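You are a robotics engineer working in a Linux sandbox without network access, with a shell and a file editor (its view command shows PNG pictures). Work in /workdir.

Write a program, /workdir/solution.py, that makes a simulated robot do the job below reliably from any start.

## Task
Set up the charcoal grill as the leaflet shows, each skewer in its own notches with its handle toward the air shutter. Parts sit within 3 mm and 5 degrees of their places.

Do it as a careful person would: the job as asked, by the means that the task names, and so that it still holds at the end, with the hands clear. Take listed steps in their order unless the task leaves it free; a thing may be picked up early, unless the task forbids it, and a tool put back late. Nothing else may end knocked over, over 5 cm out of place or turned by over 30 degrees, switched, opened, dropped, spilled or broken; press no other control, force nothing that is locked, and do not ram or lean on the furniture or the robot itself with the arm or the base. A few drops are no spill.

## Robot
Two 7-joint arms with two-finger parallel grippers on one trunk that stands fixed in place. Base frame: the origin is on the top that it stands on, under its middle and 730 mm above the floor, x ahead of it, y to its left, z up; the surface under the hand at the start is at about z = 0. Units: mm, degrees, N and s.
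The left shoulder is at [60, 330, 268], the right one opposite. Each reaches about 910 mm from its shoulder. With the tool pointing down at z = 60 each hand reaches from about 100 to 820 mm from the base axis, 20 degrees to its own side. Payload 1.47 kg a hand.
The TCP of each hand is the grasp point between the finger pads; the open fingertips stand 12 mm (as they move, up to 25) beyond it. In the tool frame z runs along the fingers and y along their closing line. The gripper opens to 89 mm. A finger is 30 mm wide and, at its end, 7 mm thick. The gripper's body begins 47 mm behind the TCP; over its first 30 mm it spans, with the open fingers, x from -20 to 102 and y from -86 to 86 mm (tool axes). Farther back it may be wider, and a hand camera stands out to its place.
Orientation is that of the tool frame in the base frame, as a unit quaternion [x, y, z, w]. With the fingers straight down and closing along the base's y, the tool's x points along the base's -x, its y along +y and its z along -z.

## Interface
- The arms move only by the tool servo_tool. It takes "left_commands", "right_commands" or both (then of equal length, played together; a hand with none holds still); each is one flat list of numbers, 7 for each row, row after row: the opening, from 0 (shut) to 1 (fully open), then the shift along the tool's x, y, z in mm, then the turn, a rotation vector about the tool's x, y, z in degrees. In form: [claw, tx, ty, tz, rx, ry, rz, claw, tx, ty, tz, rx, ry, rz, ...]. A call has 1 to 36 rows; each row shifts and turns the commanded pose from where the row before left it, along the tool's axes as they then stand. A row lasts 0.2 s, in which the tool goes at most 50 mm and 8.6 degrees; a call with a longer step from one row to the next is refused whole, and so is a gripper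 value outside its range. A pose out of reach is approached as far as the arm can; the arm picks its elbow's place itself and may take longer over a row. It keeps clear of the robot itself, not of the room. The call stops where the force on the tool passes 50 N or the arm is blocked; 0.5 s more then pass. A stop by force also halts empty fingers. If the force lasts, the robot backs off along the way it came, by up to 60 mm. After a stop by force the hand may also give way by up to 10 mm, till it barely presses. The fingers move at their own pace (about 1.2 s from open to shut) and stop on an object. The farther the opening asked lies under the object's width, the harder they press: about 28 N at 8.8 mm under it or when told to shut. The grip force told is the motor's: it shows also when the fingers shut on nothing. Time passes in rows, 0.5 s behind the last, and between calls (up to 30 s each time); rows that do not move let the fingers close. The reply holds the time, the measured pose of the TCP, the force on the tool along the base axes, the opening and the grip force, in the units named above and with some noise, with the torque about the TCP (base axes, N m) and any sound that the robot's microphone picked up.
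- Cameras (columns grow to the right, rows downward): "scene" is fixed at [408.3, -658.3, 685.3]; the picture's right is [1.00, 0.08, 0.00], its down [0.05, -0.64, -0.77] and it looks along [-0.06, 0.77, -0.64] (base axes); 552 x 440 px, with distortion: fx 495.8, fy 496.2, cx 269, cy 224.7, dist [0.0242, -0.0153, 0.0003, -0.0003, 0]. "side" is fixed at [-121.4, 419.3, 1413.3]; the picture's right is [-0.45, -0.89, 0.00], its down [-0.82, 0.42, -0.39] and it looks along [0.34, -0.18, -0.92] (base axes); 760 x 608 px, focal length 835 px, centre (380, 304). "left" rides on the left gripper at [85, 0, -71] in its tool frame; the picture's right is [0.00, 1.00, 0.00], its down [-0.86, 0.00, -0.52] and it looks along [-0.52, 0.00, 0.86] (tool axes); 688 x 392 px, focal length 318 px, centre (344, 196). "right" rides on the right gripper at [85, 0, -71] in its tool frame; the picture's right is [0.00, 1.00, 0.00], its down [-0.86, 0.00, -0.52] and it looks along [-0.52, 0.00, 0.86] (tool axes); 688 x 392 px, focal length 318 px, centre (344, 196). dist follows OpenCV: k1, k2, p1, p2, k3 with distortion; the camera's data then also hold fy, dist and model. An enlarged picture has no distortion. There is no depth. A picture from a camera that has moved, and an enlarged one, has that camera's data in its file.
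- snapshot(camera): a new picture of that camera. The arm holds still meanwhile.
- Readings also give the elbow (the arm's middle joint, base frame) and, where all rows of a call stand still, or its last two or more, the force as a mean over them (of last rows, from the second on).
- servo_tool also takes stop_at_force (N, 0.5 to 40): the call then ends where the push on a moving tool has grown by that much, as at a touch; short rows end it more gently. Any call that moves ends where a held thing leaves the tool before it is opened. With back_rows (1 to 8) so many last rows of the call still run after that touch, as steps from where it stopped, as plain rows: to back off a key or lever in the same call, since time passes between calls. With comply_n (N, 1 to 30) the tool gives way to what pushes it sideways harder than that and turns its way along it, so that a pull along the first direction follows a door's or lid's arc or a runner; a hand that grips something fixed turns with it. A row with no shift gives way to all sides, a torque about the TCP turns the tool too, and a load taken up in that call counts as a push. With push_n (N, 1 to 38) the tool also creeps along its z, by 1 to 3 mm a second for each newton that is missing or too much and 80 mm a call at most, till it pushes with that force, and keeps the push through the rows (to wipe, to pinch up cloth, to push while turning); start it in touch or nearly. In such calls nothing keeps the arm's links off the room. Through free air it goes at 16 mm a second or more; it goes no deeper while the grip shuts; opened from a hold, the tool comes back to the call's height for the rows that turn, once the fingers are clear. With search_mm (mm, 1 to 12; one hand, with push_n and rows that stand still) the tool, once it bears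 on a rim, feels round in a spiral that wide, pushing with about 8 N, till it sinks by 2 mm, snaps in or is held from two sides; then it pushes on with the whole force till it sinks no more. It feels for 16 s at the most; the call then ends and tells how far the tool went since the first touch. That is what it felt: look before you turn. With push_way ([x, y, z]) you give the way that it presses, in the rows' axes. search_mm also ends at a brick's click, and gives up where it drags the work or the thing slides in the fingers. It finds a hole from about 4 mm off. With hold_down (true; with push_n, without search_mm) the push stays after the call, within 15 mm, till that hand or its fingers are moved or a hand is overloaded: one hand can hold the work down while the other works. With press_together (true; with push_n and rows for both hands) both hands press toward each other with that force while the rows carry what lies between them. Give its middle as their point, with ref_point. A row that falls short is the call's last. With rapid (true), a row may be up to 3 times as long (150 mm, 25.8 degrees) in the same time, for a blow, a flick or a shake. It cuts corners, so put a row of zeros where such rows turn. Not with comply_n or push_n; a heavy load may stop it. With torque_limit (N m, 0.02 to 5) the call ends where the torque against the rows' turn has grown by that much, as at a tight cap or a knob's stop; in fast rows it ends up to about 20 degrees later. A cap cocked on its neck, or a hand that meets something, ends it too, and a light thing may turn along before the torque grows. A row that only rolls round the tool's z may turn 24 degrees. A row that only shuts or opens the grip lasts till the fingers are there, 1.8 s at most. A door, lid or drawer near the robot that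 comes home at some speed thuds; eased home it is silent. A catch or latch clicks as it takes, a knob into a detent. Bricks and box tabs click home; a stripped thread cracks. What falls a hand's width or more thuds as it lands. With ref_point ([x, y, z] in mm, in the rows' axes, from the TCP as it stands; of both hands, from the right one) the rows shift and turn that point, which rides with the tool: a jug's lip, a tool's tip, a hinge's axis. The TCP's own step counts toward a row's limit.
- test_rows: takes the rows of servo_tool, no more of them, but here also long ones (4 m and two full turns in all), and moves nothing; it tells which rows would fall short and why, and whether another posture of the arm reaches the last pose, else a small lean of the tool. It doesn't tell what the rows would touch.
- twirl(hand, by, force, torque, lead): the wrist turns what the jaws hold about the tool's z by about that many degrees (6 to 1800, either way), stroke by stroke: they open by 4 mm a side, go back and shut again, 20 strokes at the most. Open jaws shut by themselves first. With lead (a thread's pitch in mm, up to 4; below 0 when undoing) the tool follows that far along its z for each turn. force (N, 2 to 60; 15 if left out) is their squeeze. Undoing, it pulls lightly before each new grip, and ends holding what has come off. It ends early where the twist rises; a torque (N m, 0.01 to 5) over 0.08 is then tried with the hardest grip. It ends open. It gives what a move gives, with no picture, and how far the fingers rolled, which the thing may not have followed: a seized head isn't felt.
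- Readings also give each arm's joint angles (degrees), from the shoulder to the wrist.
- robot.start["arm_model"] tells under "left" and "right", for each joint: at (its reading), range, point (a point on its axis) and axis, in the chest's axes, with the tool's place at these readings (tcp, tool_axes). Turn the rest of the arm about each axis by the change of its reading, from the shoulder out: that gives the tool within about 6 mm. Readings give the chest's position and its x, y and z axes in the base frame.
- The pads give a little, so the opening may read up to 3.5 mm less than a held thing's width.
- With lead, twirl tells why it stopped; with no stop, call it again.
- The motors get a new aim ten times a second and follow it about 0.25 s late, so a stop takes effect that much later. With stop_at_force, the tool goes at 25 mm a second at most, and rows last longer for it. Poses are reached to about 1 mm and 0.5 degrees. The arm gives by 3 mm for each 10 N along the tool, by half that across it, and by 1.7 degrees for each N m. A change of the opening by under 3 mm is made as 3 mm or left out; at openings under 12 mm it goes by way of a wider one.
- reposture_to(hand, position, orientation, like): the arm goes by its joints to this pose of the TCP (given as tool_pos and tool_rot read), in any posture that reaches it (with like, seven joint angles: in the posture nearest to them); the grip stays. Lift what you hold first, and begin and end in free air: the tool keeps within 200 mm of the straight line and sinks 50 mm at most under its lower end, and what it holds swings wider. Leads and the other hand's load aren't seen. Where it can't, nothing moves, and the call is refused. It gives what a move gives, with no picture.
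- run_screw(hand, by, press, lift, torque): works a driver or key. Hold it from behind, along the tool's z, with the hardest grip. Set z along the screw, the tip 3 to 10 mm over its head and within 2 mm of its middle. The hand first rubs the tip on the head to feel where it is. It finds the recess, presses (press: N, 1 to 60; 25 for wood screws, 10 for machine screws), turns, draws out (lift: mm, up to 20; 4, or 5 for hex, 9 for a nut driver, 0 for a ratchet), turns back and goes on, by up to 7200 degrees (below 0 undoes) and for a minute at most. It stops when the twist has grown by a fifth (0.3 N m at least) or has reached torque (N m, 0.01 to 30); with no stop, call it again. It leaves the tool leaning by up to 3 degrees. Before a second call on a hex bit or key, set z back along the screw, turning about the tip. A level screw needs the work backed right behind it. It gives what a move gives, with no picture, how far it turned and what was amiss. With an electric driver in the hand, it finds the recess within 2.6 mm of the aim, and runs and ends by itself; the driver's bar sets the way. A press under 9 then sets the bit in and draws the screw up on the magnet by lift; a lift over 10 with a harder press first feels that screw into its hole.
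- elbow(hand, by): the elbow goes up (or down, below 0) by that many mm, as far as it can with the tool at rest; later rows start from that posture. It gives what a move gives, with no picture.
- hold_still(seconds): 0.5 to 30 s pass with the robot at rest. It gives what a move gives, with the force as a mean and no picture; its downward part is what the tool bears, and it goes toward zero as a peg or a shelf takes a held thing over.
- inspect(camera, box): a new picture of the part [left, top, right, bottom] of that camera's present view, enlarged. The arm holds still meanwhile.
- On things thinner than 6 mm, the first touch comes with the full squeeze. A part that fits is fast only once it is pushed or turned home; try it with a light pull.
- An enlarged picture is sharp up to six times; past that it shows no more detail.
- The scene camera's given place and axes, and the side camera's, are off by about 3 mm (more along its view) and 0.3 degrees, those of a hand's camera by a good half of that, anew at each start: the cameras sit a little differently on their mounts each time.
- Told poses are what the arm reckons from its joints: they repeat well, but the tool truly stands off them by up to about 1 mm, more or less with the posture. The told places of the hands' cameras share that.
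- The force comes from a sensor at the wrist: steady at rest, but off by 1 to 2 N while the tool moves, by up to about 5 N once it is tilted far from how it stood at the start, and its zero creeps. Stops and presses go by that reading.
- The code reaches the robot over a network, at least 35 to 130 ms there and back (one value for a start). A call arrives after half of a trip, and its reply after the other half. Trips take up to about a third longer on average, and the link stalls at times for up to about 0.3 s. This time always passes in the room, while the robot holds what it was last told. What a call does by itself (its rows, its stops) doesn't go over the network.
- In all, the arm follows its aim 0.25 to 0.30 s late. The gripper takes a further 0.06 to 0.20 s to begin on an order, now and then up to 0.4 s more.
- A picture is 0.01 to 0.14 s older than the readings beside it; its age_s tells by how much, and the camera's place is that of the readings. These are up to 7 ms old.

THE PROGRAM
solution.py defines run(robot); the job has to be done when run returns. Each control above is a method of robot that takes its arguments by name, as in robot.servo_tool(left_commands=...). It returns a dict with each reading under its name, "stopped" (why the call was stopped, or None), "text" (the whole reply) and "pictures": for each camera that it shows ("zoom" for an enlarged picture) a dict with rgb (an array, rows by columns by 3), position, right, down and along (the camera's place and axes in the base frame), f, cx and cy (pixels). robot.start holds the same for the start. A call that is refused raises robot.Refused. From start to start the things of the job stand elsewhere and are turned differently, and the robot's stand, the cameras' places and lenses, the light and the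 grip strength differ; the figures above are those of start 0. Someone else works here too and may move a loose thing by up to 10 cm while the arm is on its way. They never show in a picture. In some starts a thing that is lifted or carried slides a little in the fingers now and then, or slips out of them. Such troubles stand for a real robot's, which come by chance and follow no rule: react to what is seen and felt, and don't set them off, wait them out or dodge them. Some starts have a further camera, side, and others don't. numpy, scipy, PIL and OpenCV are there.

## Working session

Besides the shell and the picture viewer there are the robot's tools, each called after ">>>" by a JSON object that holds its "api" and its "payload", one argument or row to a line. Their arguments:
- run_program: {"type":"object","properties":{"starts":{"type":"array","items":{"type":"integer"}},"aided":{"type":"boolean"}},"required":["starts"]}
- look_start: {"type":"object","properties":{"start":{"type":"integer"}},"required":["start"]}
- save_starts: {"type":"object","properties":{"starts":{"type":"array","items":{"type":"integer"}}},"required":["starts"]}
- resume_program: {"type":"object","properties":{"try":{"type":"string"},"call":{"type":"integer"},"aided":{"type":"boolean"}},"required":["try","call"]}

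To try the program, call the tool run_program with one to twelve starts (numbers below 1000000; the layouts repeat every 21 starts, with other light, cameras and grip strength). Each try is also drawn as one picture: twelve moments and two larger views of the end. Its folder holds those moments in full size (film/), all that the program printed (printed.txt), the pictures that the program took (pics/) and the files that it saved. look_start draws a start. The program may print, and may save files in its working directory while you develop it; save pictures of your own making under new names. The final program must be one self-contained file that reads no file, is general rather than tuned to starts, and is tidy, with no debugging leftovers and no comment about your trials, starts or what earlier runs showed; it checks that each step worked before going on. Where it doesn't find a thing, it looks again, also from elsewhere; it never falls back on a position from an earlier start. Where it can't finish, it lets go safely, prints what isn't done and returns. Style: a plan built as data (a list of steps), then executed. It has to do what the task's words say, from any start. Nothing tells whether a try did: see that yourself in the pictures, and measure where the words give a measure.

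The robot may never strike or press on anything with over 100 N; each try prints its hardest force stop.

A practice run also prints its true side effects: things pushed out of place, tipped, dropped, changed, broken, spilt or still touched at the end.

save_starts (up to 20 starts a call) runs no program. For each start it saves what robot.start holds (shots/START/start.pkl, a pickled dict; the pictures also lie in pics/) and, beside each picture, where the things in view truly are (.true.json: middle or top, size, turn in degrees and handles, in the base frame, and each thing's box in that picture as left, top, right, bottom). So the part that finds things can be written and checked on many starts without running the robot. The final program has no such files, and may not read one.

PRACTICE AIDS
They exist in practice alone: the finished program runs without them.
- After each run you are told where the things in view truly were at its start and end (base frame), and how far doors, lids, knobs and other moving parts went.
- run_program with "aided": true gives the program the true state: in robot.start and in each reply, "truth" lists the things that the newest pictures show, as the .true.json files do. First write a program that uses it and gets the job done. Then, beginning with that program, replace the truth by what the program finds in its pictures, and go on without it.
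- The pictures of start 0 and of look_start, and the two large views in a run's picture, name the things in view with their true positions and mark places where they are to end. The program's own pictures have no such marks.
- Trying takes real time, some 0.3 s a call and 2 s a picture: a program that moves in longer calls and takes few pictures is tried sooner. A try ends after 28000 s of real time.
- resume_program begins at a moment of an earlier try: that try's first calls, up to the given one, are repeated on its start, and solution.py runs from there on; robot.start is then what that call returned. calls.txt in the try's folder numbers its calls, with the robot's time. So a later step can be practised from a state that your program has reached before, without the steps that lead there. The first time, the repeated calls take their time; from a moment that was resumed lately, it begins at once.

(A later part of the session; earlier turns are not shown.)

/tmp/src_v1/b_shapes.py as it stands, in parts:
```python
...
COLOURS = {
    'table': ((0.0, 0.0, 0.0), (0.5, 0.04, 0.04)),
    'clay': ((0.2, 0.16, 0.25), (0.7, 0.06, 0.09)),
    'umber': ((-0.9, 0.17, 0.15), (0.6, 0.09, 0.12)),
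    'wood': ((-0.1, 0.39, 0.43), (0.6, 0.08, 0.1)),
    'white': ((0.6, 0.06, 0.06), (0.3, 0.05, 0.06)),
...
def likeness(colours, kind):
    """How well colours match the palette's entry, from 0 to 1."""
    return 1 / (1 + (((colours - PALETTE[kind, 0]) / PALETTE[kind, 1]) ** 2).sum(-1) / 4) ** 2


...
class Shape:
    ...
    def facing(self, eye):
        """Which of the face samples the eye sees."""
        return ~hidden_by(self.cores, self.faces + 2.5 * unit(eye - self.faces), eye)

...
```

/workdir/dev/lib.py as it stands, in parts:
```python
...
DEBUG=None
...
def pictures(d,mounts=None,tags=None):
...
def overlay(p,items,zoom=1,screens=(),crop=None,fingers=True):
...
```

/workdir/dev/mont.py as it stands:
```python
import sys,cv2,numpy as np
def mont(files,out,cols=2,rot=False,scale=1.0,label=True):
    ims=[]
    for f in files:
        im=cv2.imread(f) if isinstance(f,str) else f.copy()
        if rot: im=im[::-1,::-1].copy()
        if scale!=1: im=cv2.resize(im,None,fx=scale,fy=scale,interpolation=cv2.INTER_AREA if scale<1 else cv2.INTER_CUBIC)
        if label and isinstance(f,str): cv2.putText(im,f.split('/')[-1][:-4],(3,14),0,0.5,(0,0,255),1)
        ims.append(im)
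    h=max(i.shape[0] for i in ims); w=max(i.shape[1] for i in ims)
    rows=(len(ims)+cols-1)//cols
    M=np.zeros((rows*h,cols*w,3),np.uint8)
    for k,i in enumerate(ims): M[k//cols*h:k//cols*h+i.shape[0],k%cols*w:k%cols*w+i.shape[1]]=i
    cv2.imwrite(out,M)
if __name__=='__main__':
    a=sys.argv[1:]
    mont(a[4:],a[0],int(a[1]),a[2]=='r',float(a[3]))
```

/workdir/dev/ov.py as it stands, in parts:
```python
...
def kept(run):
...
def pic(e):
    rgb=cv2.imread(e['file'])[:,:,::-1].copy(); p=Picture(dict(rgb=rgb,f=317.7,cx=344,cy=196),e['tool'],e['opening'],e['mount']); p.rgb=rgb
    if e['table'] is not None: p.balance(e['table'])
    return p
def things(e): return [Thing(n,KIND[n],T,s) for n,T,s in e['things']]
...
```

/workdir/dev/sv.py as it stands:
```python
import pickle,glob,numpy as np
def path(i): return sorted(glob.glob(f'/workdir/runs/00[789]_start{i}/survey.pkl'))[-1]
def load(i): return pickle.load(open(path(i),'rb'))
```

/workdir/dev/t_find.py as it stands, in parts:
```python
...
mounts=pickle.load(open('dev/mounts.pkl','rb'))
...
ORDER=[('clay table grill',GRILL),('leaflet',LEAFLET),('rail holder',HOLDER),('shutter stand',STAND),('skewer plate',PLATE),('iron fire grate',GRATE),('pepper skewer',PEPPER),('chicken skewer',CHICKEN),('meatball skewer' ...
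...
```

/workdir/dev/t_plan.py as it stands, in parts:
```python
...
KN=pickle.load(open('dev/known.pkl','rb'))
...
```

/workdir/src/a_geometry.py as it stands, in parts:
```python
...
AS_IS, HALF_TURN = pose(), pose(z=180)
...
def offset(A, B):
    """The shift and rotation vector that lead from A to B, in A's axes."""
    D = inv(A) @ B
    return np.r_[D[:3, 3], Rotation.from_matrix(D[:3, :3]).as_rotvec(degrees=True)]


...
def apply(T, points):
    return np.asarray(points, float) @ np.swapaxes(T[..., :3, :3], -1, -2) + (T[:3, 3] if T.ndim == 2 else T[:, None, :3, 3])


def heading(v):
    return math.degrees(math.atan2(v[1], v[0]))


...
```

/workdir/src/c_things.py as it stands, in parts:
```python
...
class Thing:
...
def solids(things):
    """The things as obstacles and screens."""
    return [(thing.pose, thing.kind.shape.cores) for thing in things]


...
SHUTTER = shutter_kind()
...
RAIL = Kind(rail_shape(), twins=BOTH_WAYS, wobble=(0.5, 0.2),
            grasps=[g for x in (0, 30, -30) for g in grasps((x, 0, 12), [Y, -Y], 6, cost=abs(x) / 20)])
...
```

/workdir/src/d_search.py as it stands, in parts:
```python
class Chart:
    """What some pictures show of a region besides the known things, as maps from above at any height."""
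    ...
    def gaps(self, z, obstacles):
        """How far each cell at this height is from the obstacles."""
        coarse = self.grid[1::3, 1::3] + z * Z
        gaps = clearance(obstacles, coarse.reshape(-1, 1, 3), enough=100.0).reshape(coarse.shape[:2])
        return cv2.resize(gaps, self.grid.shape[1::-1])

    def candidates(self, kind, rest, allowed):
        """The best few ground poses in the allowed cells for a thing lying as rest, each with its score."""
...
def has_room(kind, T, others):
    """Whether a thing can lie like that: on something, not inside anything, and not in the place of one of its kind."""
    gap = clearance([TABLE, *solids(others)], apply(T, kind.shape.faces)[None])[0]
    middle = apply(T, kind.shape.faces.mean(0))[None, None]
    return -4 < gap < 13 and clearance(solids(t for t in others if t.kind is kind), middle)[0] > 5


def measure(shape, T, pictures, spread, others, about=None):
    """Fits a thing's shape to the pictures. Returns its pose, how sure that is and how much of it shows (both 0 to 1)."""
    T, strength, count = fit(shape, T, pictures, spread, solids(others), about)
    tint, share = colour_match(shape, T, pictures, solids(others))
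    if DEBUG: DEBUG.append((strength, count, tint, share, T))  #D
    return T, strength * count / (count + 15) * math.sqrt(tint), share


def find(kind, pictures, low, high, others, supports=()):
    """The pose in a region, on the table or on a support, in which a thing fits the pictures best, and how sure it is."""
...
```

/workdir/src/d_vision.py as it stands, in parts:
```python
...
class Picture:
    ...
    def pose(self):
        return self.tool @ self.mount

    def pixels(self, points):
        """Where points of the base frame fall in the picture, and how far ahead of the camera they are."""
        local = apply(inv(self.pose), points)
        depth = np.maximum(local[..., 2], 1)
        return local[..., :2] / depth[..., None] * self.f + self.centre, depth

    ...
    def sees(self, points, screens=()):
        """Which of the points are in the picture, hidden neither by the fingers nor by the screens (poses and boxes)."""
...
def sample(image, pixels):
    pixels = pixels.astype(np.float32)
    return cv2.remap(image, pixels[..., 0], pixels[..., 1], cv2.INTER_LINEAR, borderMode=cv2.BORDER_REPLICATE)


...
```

View /workdir/v/a.png

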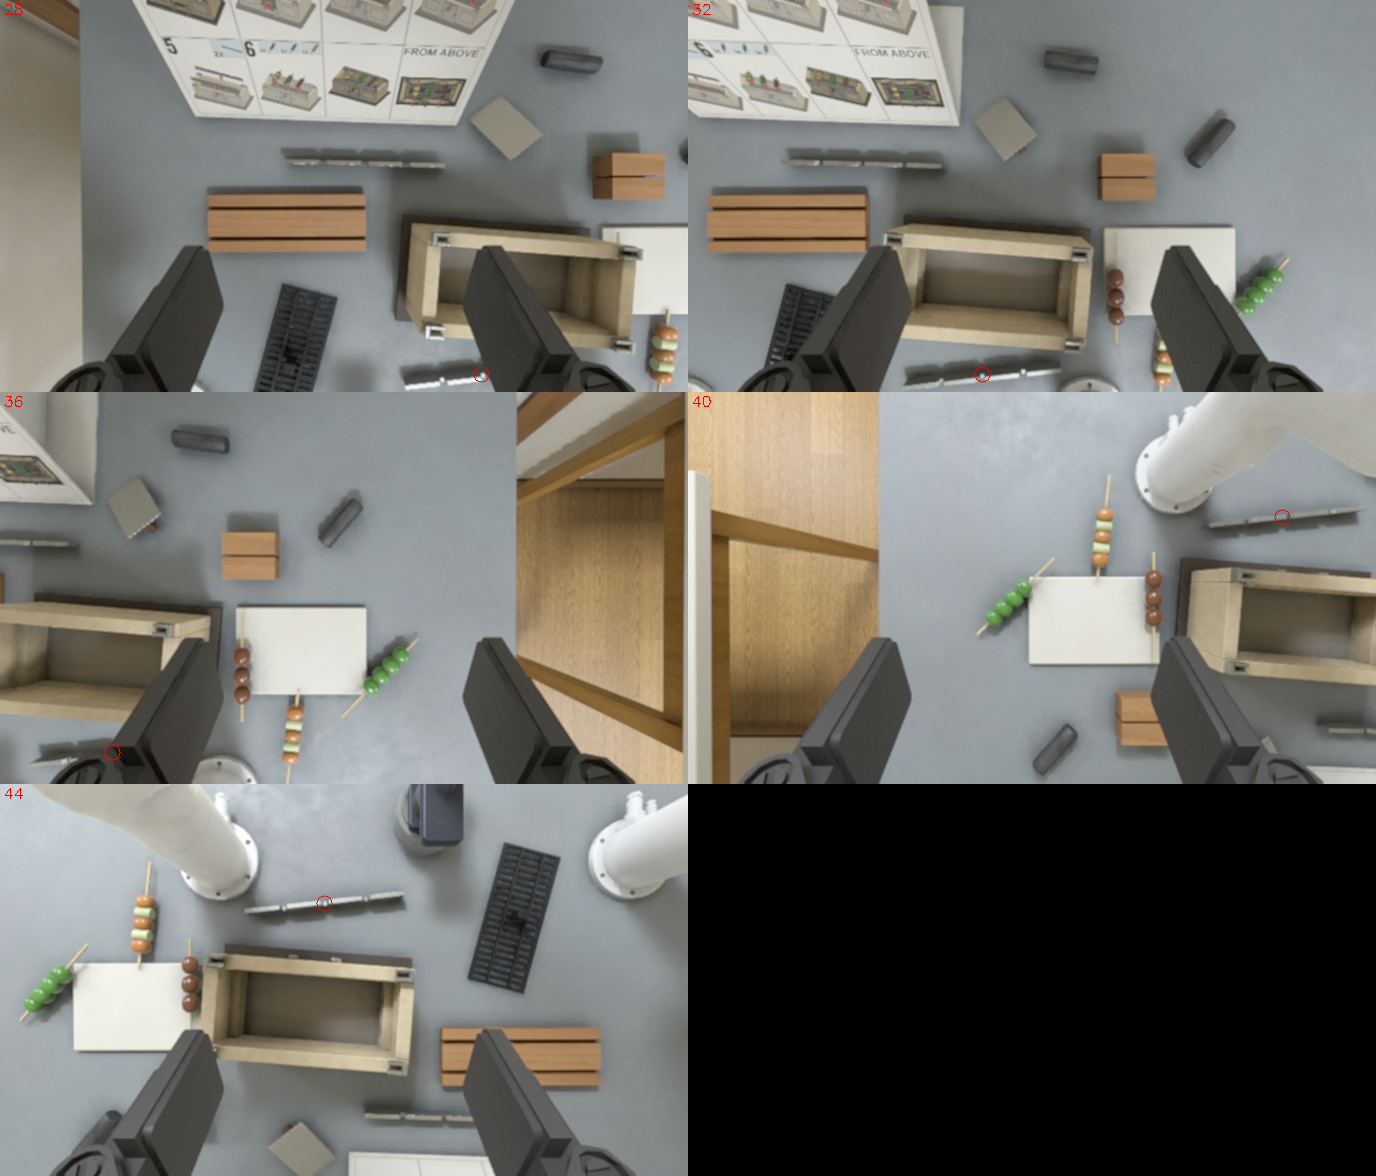

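```bash
cd /workdir; cat > dev/a.py <<'EOF'
from ov import *
import lib
K=kept('016_start16'); ps=[pic(e) for e in K[:10]]
e=K[10]; th=things(e); low,high=e['bounds']; print(low,high)
known=th[:10]
ch=Chart(ps,low,high,known)
allowed=(ch.gaps(3,solids(known))>0)
for s,g in ch.candidates(RAIL,AS_IS,allowed): print(round(s,3),g[:3,3],round(heading(g[:,0])),has_room(RAIL,g,known))
lib.DEBUG=[0]
T,s=find(RAIL,ps,low,high,known,[th[2]]); print(T[:3,3],s)
for d in lib.DEBUG[1:]: print(np.round(d[:4],2),d[4][:3,3],round(heading(d[4][:,0])))
print('true')
lib.DEBUG=[0]
T,s,sh=measure(RAIL.shape,pose((131,-160,0),z=83),ps,(3,3,2,.5,.2,2),known); print(T[:3,3],heading(T[:,0]),s,sh,lib.DEBUG[1][:4])
EOF
dev/py dev/a.py; grep -h "rail" runs/016_start16/printed.txt | head; python3 - <<'EOF'
import json,glob
for f in glob.glob('/workdir/shots/16/pics/*scene*.true.json')+glob.glob('/workdir/shots/16/*scene*.true.json'):
    print([t for t in json.load(open(f)) if 'rail' in t['name']] if isinstance(json.load(open(f)),list) else json.load(open(f)).keys())
EOF
```

```text
[  20. -802.] [730. 478.]
0.163 [ 132. -162.    0.] 96 True
0.128 [ 372. -422.    0.] 90 True
0.123 [432. 158.   0.] 90 True
0.121 [ 372. -446.    0.] 90 True
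0.12 [ 136. -186.    0.] 96 True
0.119 [124. -98.   0.] 96 True
0.115 [432. 182.   0.] 90 True
0.113 [ 132. -138.    0.] 96 True
[423.65 154.92   2.37] 0.08704440503428658
[   0.16 1555.      0.17    1.  ] [ 129.94 -160.69   -3.07] 96
[   0.15 1296.      0.28    1.  ] [ 369.39 -421.39   -1.57] 90
[   0.13 1782.      0.22    1.  ] [423.55 174.01   5.14] 90
[   0.09 1959.      0.21    1.  ] [430.94 157.29  -3.69] 90
[   0.14 1278.      0.26    1.  ] [ 369.24 -445.89   -1.27] 90
[   0.18 1799.      0.23    1.  ] [423.61 150.73   4.9 ] 90
[   0.11 1531.      0.18    1.  ] [ 132.89 -186.26   -2.14] 96
[   0.1  1524.      0.13    1.  ] [122.72 -96.54  -3.36] 96
[   0.18 1620.      0.24    1.  ] [423.65 154.92   2.37] 90
[   0.14 1286.      0.28    1.  ] [ 369.29 -419.01   -2.27] 90
true
[ 132.54 -160.09   -0.3 ] 86.17654193337793 0.03183519742912464 1.0 (0.08192144589081489, 1563, np.float64(0.15392739478195386), np.float64(1.0))
front rail into its brackets: the rail is not to be seen
front rail into its brackets: the rail is not to be seen
front rail into its brackets: the rail is not to be seen
front rail into its brackets: the rail is not to be seen
front rail into its brackets: the rail is not to be seen
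front rail into its brackets: the rail is not to be seen
front rail into its brackets: the rail is not to be seen
front rail into its brackets: the rail is not to be seen
Not done: front rail into its brackets; chicken skewer into the left notches; pepper skewer into the middle notches; meatball skewer into the right notches
dict_keys(['time_s', 'things'])
```

```bash
cd /workdir; cat > dev/a.py <<'EOF'
from ov import *
import lib
K=kept('016_start16'); ps=[pic(e) for e in K[:10]]
e=K[10]; th=things(e); low,high=e['bounds']
known=th[:10]; ims=[]
T,s,sh=measure(RAIL.shape,pose((131,-160,0),z=96),ps,(3,3,2,.5,.2,2),known); print(T[:3,3],heading(T[:,0]),s)
for p,e in zip(ps,K):
    lib.DEBUG=[0]; F,s,sh=measure(RAIL.shape,T,[p],(1,1,1,.5,.2,1),known)
    if sh>0:
        pts=apply(T,RAIL.shape.faces); f=RAIL.shape.facing(apply(inv(T),p.pose[:3,3])); seen=np.flatnonzero(f)[p.sees(pts[f],solids(known))]
        print(e['call'],round(s,2),np.round(lib.DEBUG[1][:4],2),offset(T,F),np.median(sample(p.colour,p.pixels(pts[seen])[0][None])[0],0))
        ims+=[overlay(p,[(RAIL.shape,T)],3,solids(known),(560,150))]
        im=(255*(p.rgb[:,:,::-1]/255.)**.7).astype(np.uint8); im=cv2.resize(im,None,fx=3,fy=3,interpolation=cv2.INTER_CUBIC); c=p.pixels(apply(T,[0,0,12.])[None])[0][0]*3
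        x=int(np.clip(c[0]-280,0,im.shape[1]-560)); y=int(np.clip(c[1]-75,0,im.shape[0]-150)); ims.append(im[y:y+150,x:x+560])
mont(ims,'v/a.png',2)
EOF
dev/py dev/a.py
```

```text
[ 130.36 -160.44   -1.62] 96.36120938983048 0.06624817638750946
5 0.07 [  0.18 254.     0.16   0.95] [-0.18 -1.12 -0.63  0.02  0.    0.01] [ 0.04  0.02 -0.01]
9 0.02 [ 0.13 16.    0.09  0.02] [-0.05 -0.22 -0.1  -0.   -0.05  0.46] [ 0.68  0.01 -0.02]
21 0.12 [  0.27 296.     0.21   1.  ] [-0.07  0.25  0.14  0.01  0.02  0.07] [ 0.42  0.02 -0.  ]
28 0.03 [  0.11 139.     0.1    0.59] [-0.12 -0.15 -0.07  0.01  0.02 -0.22] [-0.22  0.   -0.03]
32 0.05 [  0.13 283.     0.13   0.99] [ 0.07 -0.09 -0.03  0.01  0.01 -0.07] [ 0.41  0.   -0.03]
40 0.11 [  0.21 287.     0.29   1.  ] [0.15 0.87 0.18 0.03 0.08 0.34] [0.05 0.02 0.03]
44 0.03 [  0.11 288.     0.11   1.  ] [ 0.16 -0.22 -0.02  0.01  0.02 -0.12] [ 0.54 -0.   -0.03]
```

View /workdir/v/a.png

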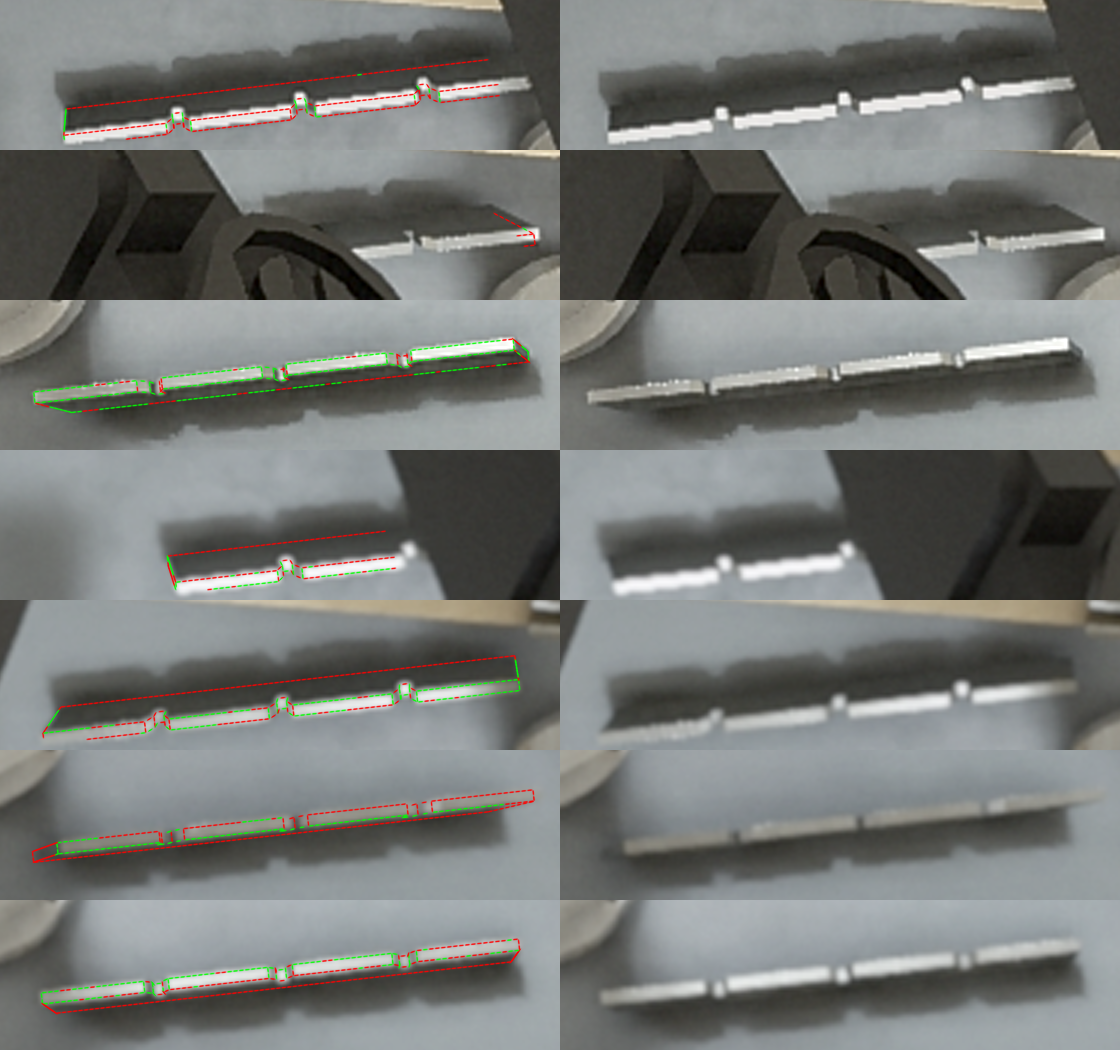

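```bash
cd /workdir; cat > dev/a.py <<'EOF'
from t_plan import *
from collections import defaultdict
A=defaultdict(list)
for i in range(21):
    d=sv.load(i); ps=pictures(d,mounts[i],('overview',)); th=[Thing(n,dict(ORDER)[n],T) for n,T in KN[i]]
    row=f'{i:2d} '
    for t in th:
        S=t.kind.shape; pts=apply(t.pose,S.faces); C=[];I=[]
        for p in ps:
            f=S.facing(apply(inv(t.pose),p.pose[:3,3])); seen=np.flatnonzero(f)[p.sees(pts[f],solids(o for o in th if o is not t))]
            if len(seen): C.append(sample(p.colour,p.pixels(pts[seen])[0][None])[0]); I.append(S.face_colours[seen])
        C=np.vstack(C); I=np.concatenate(I)
        for k in set(I): A[t.name,list(COLOURS)[k]].append(np.r_[np.median(C[I==k],0),likeness(C[I==k],k).mean()])
        if t.kind in (RAIL,SHUTTER): row+=f'{np.median(C,0)} {likeness(C,I).mean():.2f} | '
    print(row)
for k,v in A.items(): v=np.array(v); print(k,np.median(v,0),'min',v.min(0),'max',v.max(0))
EOF
dev/py dev/a.py; grep -h "seen rail \[" runs/01[3-6]*/log.txt | cut -c1-100 | head -40
```

```text
 0 [-0.2   0.1   0.12] 0.59 | [-0.21  0.1   0.12] 0.58 | [-0.02  0.04  0.1 ] 0.69 | 
 1 [-0.14  0.09  0.11] 0.58 | [-0.17  0.1   0.11] 0.56 | [-0.08  0.07  0.1 ] 0.56 | 
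 2 [-0.15  0.1   0.12] 0.55 | [-0.24  0.06  0.09] 0.70 | [-0.07  0.08  0.11] 0.48 | 
 3 [-0.04  0.09  0.1 ] 0.61 | [-0.15  0.05  0.08] 0.70 | [0.53 0.03 0.  ] 0.70 | 
 4 [-0.22  0.1   0.12] 0.52 | [-0.26  0.11  0.13] 0.41 | [-0.06  0.05  0.11] 0.61 | 
 5 [-0.07  0.05  0.06] 0.62 | [-0.32  0.08  0.13] 0.58 | [-0.05  0.07  0.12] 0.49 | 
 6 [-0.19  0.06  0.09] 0.75 | [-0.22  0.06  0.09] 0.77 | [0.64 0.03 0.  ] 0.72 | 
 7 [-0.17  0.09  0.11] 0.61 | [-0.19  0.1   0.1 ] 0.59 | [0.09 0.07 0.12] 0.57 | 
 8 [-0.13  0.1   0.11] 0.57 | [-0.14  0.1   0.11] 0.56 | [0.11 0.07 0.1 ] 0.64 | 
 9 [-0.18  0.07  0.09] 0.64 | [ 0.15 -0.01 -0.01] 0.20 | [0.32 0.02 0.02] 0.76 | 
10 [-0.15  0.1   0.12] 0.50 | [-0.21  0.06  0.09] 0.73 | [0.04 0.08 0.1 ] 0.58 | 
11 [-0.21  0.06  0.08] 0.66 | [-0.02  0.04  0.06] 0.49 | [0.14 0.05 0.05] 0.87 | 
12 [-0.23  0.05  0.08] 0.63 | [-0.24  0.09  0.11] 0.57 | [ 0.54  0.03 -0.02] 0.57 | 
13 [-0.2   0.1   0.11] 0.58 | [-0.22  0.1   0.12] 0.55 | [0.   0.07 0.12] 0.53 | 
14 [-0.21  0.1   0.12] 0.52 | [-0.19  0.1   0.11] 0.55 | [-0.01  0.07  0.09] 0.60 | 
15 [-0.14  0.04  0.06] 0.64 | [-0.21  0.09  0.11] 0.64 | [0.04 0.06 0.08] 0.72 | 
16 [-0.06  0.05  0.07] 0.69 | [ 0.6   0.02 -0.03] 0.14 | [0.06 0.05 0.1 ] 0.65 | 
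17 [-0.13  0.06  0.08] 0.74 | [-0.21  0.1   0.11] 0.57 | [0.1  0.06 0.11] 0.60 | 
18 [-0.19  0.06  0.09] 0.73 | [-0.16  0.09  0.11] 0.60 | [0.54 0.03 0.01] 0.79 | 
19 [-0.09  0.05  0.08] 0.75 | [-0.12  0.1   0.11] 0.60 | [0.08 0.08 0.12] 0.51 | 
20 [-0.14  0.09  0.1 ] 0.60 | [-0.13  0.09  0.11] 0.64 | [ 0.82  0.02 -0.01] 0.61 | 
('clay table grill', 'clay') [-0.4   0.16  0.26  0.52] min [-0.46  0.13  0.22  0.48] max [-0.02  0.17  0.28  0.57]
('clay table grill', 'umber') [-1.37  0.21  0.23  0.41] min [-1.68  0.12  0.06  0.25] max [-0.85  0.27  0.37  0.69]
('clay table grill', 'steel') [-0.19  0.07  0.1   0.38] min [-0.47  0.03  0.03  0.22] max [0.14 0.12 0.2  0.54]
('leaflet', 'white') [0.36 0.05 0.05 0.5 ] min [0.24 0.03 0.02 0.39] max [0.57 0.06 0.07 0.53]
('rail holder', 'wood') [-0.47  0.38  0.43  0.58] min [-0.69  0.36  0.4   0.48] max [-0.02  0.4   0.46  0.72]
('shutter stand', 'wood') [-0.09  0.39  0.43  0.81] min [-0.14  0.37  0.41  0.72] max [0.02 0.4  0.45 0.86]
('skewer plate', 'white') [0.6  0.05 0.05 0.69] min [0.48 0.03 0.02 0.54] max [0.77 0.05 0.06 0.87]
('iron fire grate', 'iron') [-1.14  0.   -0.03  0.66] min [-1.47 -0.01 -0.06  0.53] max [-0.86  0.02  0.    0.74]
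('pepper skewer', 'bamboo') [0.27 0.11 0.21 0.6 ] min [0.   0.05 0.14 0.32] max [0.44 0.14 0.26 0.69]
('pepper skewer', 'pepper') [-0.42 -0.46  0.78  0.67] min [-0.81 -0.51  0.69  0.49] max [-0.15 -0.41  0.87  0.82]
('chicken skewer', 'bamboo') [0.34 0.12 0.19 0.59] min [0.07 0.09 0.15 0.39] max [0.6  0.14 0.24 0.71]
('chicken skewer', 'chicken') [-0.12  0.47  0.58  0.47] min [-0.41  0.42  0.49  0.31] max [0.11 0.5  0.67 0.63]
('chicken skewer', 'leek') [0.31 0.   0.31 0.75] min [-0.01 -0.02  0.27  0.58] max [0.46 0.01 0.33 0.91]
('meatball skewer', 'bamboo') [0.29 0.12 0.21 0.64] min [-0.01  0.1   0.14  0.46] max [0.53 0.15 0.24 0.7 ]
('meatball skewer', 'meat') [-0.62  0.49  0.32  0.51] min [-0.87  0.45  0.27  0.38] max [-0.45  0.51  0.37  0.62]
('notched rail', 'steel') [-0.17  0.09  0.11  0.59] min [-0.32 -0.01 -0.03  0.14] max [0.6  0.11 0.13 0.77]
('charcoal stick', 'coal') [-0.74  0.04 -0.01  0.72] min [-0.94  0.02 -0.03  0.59] max [-0.53  0.06  0.02  0.83]
('air shutter', 'polished') [0.08 0.06 0.1  0.61] min [-0.08  0.02 -0.02  0.49] max [0.82 0.08 0.12 0.87]
('air shutter', 'meat') [-0.96  0.28  0.2   0.07] min [-1.71  0.07  0.1   0.01] max [-0.29  0.35  0.35  0.14]
[46 76s] seen rail [448.9 455.2  14.6] 91.3 up [ 0.   -0.01  1.  ] 0.34
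[46 76s] seen rail [401.3 447.4  15.4] 91.3 up [0. 0. 1.] 0.34
[113 225s] seen rail [398.6 447.3  14.1] 92.1 up [0. 0. 1.] 0.15
[46 76s] seen rail [303.6 609.3   9.6] 87.4 up [ 0.   -0.02  1.  ] 0.36
[46 76s] seen rail [450.5 590.7   0.6] 72.0 up [ 0.   -0.01  1.  ] 0.28
[114 221s] seen rail [449.  591.1   0.5] 71.7 up [-0. -0.  1.] 0.16
[264 459s] seen rail [302.7 609.4   7.5] 87.3 up [0. 0. 1.] 0.32
[309 523s] seen rail [449.7 590.9  -0.3] 71.8 up [-0.    0.02  1.  ] 0.36
[46 76s] seen rail [449.1 449.   13.8] 91.3 up [ 0.   -0.02  1.  ] 0.37
[46 76s] seen rail [401.1 448.4  13.5] 91.3 up [0. 0. 1.] 0.37
[232 429s] seen rail [401.8 450.5  10. ] 91.5 up [0. 0. 1.] 0.11
[279 510s] seen rail [402.2 451.9   9.8] 91.5 up [0. 0. 1.] 0.45
[326 580s] seen rail [449.9 452.8  10.1] 91.4 up [ 0. -0.  1.] 0.5
[46 80s] seen rail [455.9 472.1   0.8] 86.6 up [-0. -0.  1.] 0.24
[46 80s] seen rail [251.1 568.8   1. ] 83.5 up [-0.    0.01  1.  ] 0.21
[98 208s] seen rail [455.9 472.9  -0.7] 86.7 up [ 0.   -0.01  1.  ] 0.13
[108 230s] seen rail [455.9 472.9  -0.7] 86.7 up [ 0.   -0.01  1.  ] 0.15
[108 230s] seen rail [445.3 482.7  -1.2] 90.4 up [0. 0. 1.] 0.21
[260 487s] seen rail [452.8 473.   -0.5] 86.8 up [-0.   -0.01  1.  ] 0.12
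[264 497s] seen rail [452.8 473.   -0.5] 86.8 up [-0.   -0.01  1.  ] 0.12
[298 554s] seen rail [452.8 473.   -0.5] 86.8 up [-0.   -0.01  1.  ] 0.12
[302 565s] seen rail [452.8 473.   -0.5] 86.8 up [-0.   -0.01  1.  ] 0.13
[329 610s] seen rail [455.7 473.7  -0.4] 86.7 up [ 0. -0.  1.] 0.16
[333 619s] seen rail [455.7 473.7  -0.4] 86.7 up [ 0. -0.  1.] 0.15
[46 77s] seen rail [398.6 448.4   8. ] 89.7 up [-0.  0.  1.] 0.32
[46 77s] seen rail [452.9 379.6  -1.8] 83.4 up [ 0. -0.  1.] 0.21
[56 123s] seen rail [452.9 379.6  -1.8] 83.4 up [ 0. -0.  1.] 0.15
[63 136s] seen rail [452.9 379.6  -1.8] 83.4 up [ 0. -0.  1.] 0.15
[87 178s] seen rail [452.9 379.6  -1.8] 83.4 up [ 0. -0.  1.] 0.09
[109 220s] seen rail [452.9 379.6  -1.8] 83.4 up [ 0. -0.  1.] 0.12
[119 240s] seen rail [452.9 379.6  -1.8] 83.4 up [ 0. -0.  1.] 0.12
[164 313s] seen rail [452.9 379.6  -1.8] 83.4 up [ 0. -0.  1.] 0.15
[168 321s] seen rail [452.9 379.6  -1.8] 83.4 up [ 0. -0.  1.] 0.13
[322 573s] seen rail [452.9 379.6  -1.8] 83.4 up [ 0. -0.  1.] 0.11
[329 584s] seen rail [453.  379.8   1. ] 83.7 up [-0.   -0.01  1.  ] 0.22
[373 652s] seen rail [399.1 449.8   8.5] 90.1 up [0. 0. 1.] 0.3
[44 69s] seen rail [469.4  27.4  -2. ] 88.0 up [ 0.   -0.01  1.  ] 0.22
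[44 69s] seen rail [423.6 154.9   2.4] 90.2 up [-0. -0.  1.] 0.09
[50 107s] seen rail [423.6 154.9   2.4] 90.2 up [-0. -0.  1.] 0.05
[63 136s] seen rail [423.6 154.9   2.4] 90.2 up [-0. -0.  1.] 0.11
```

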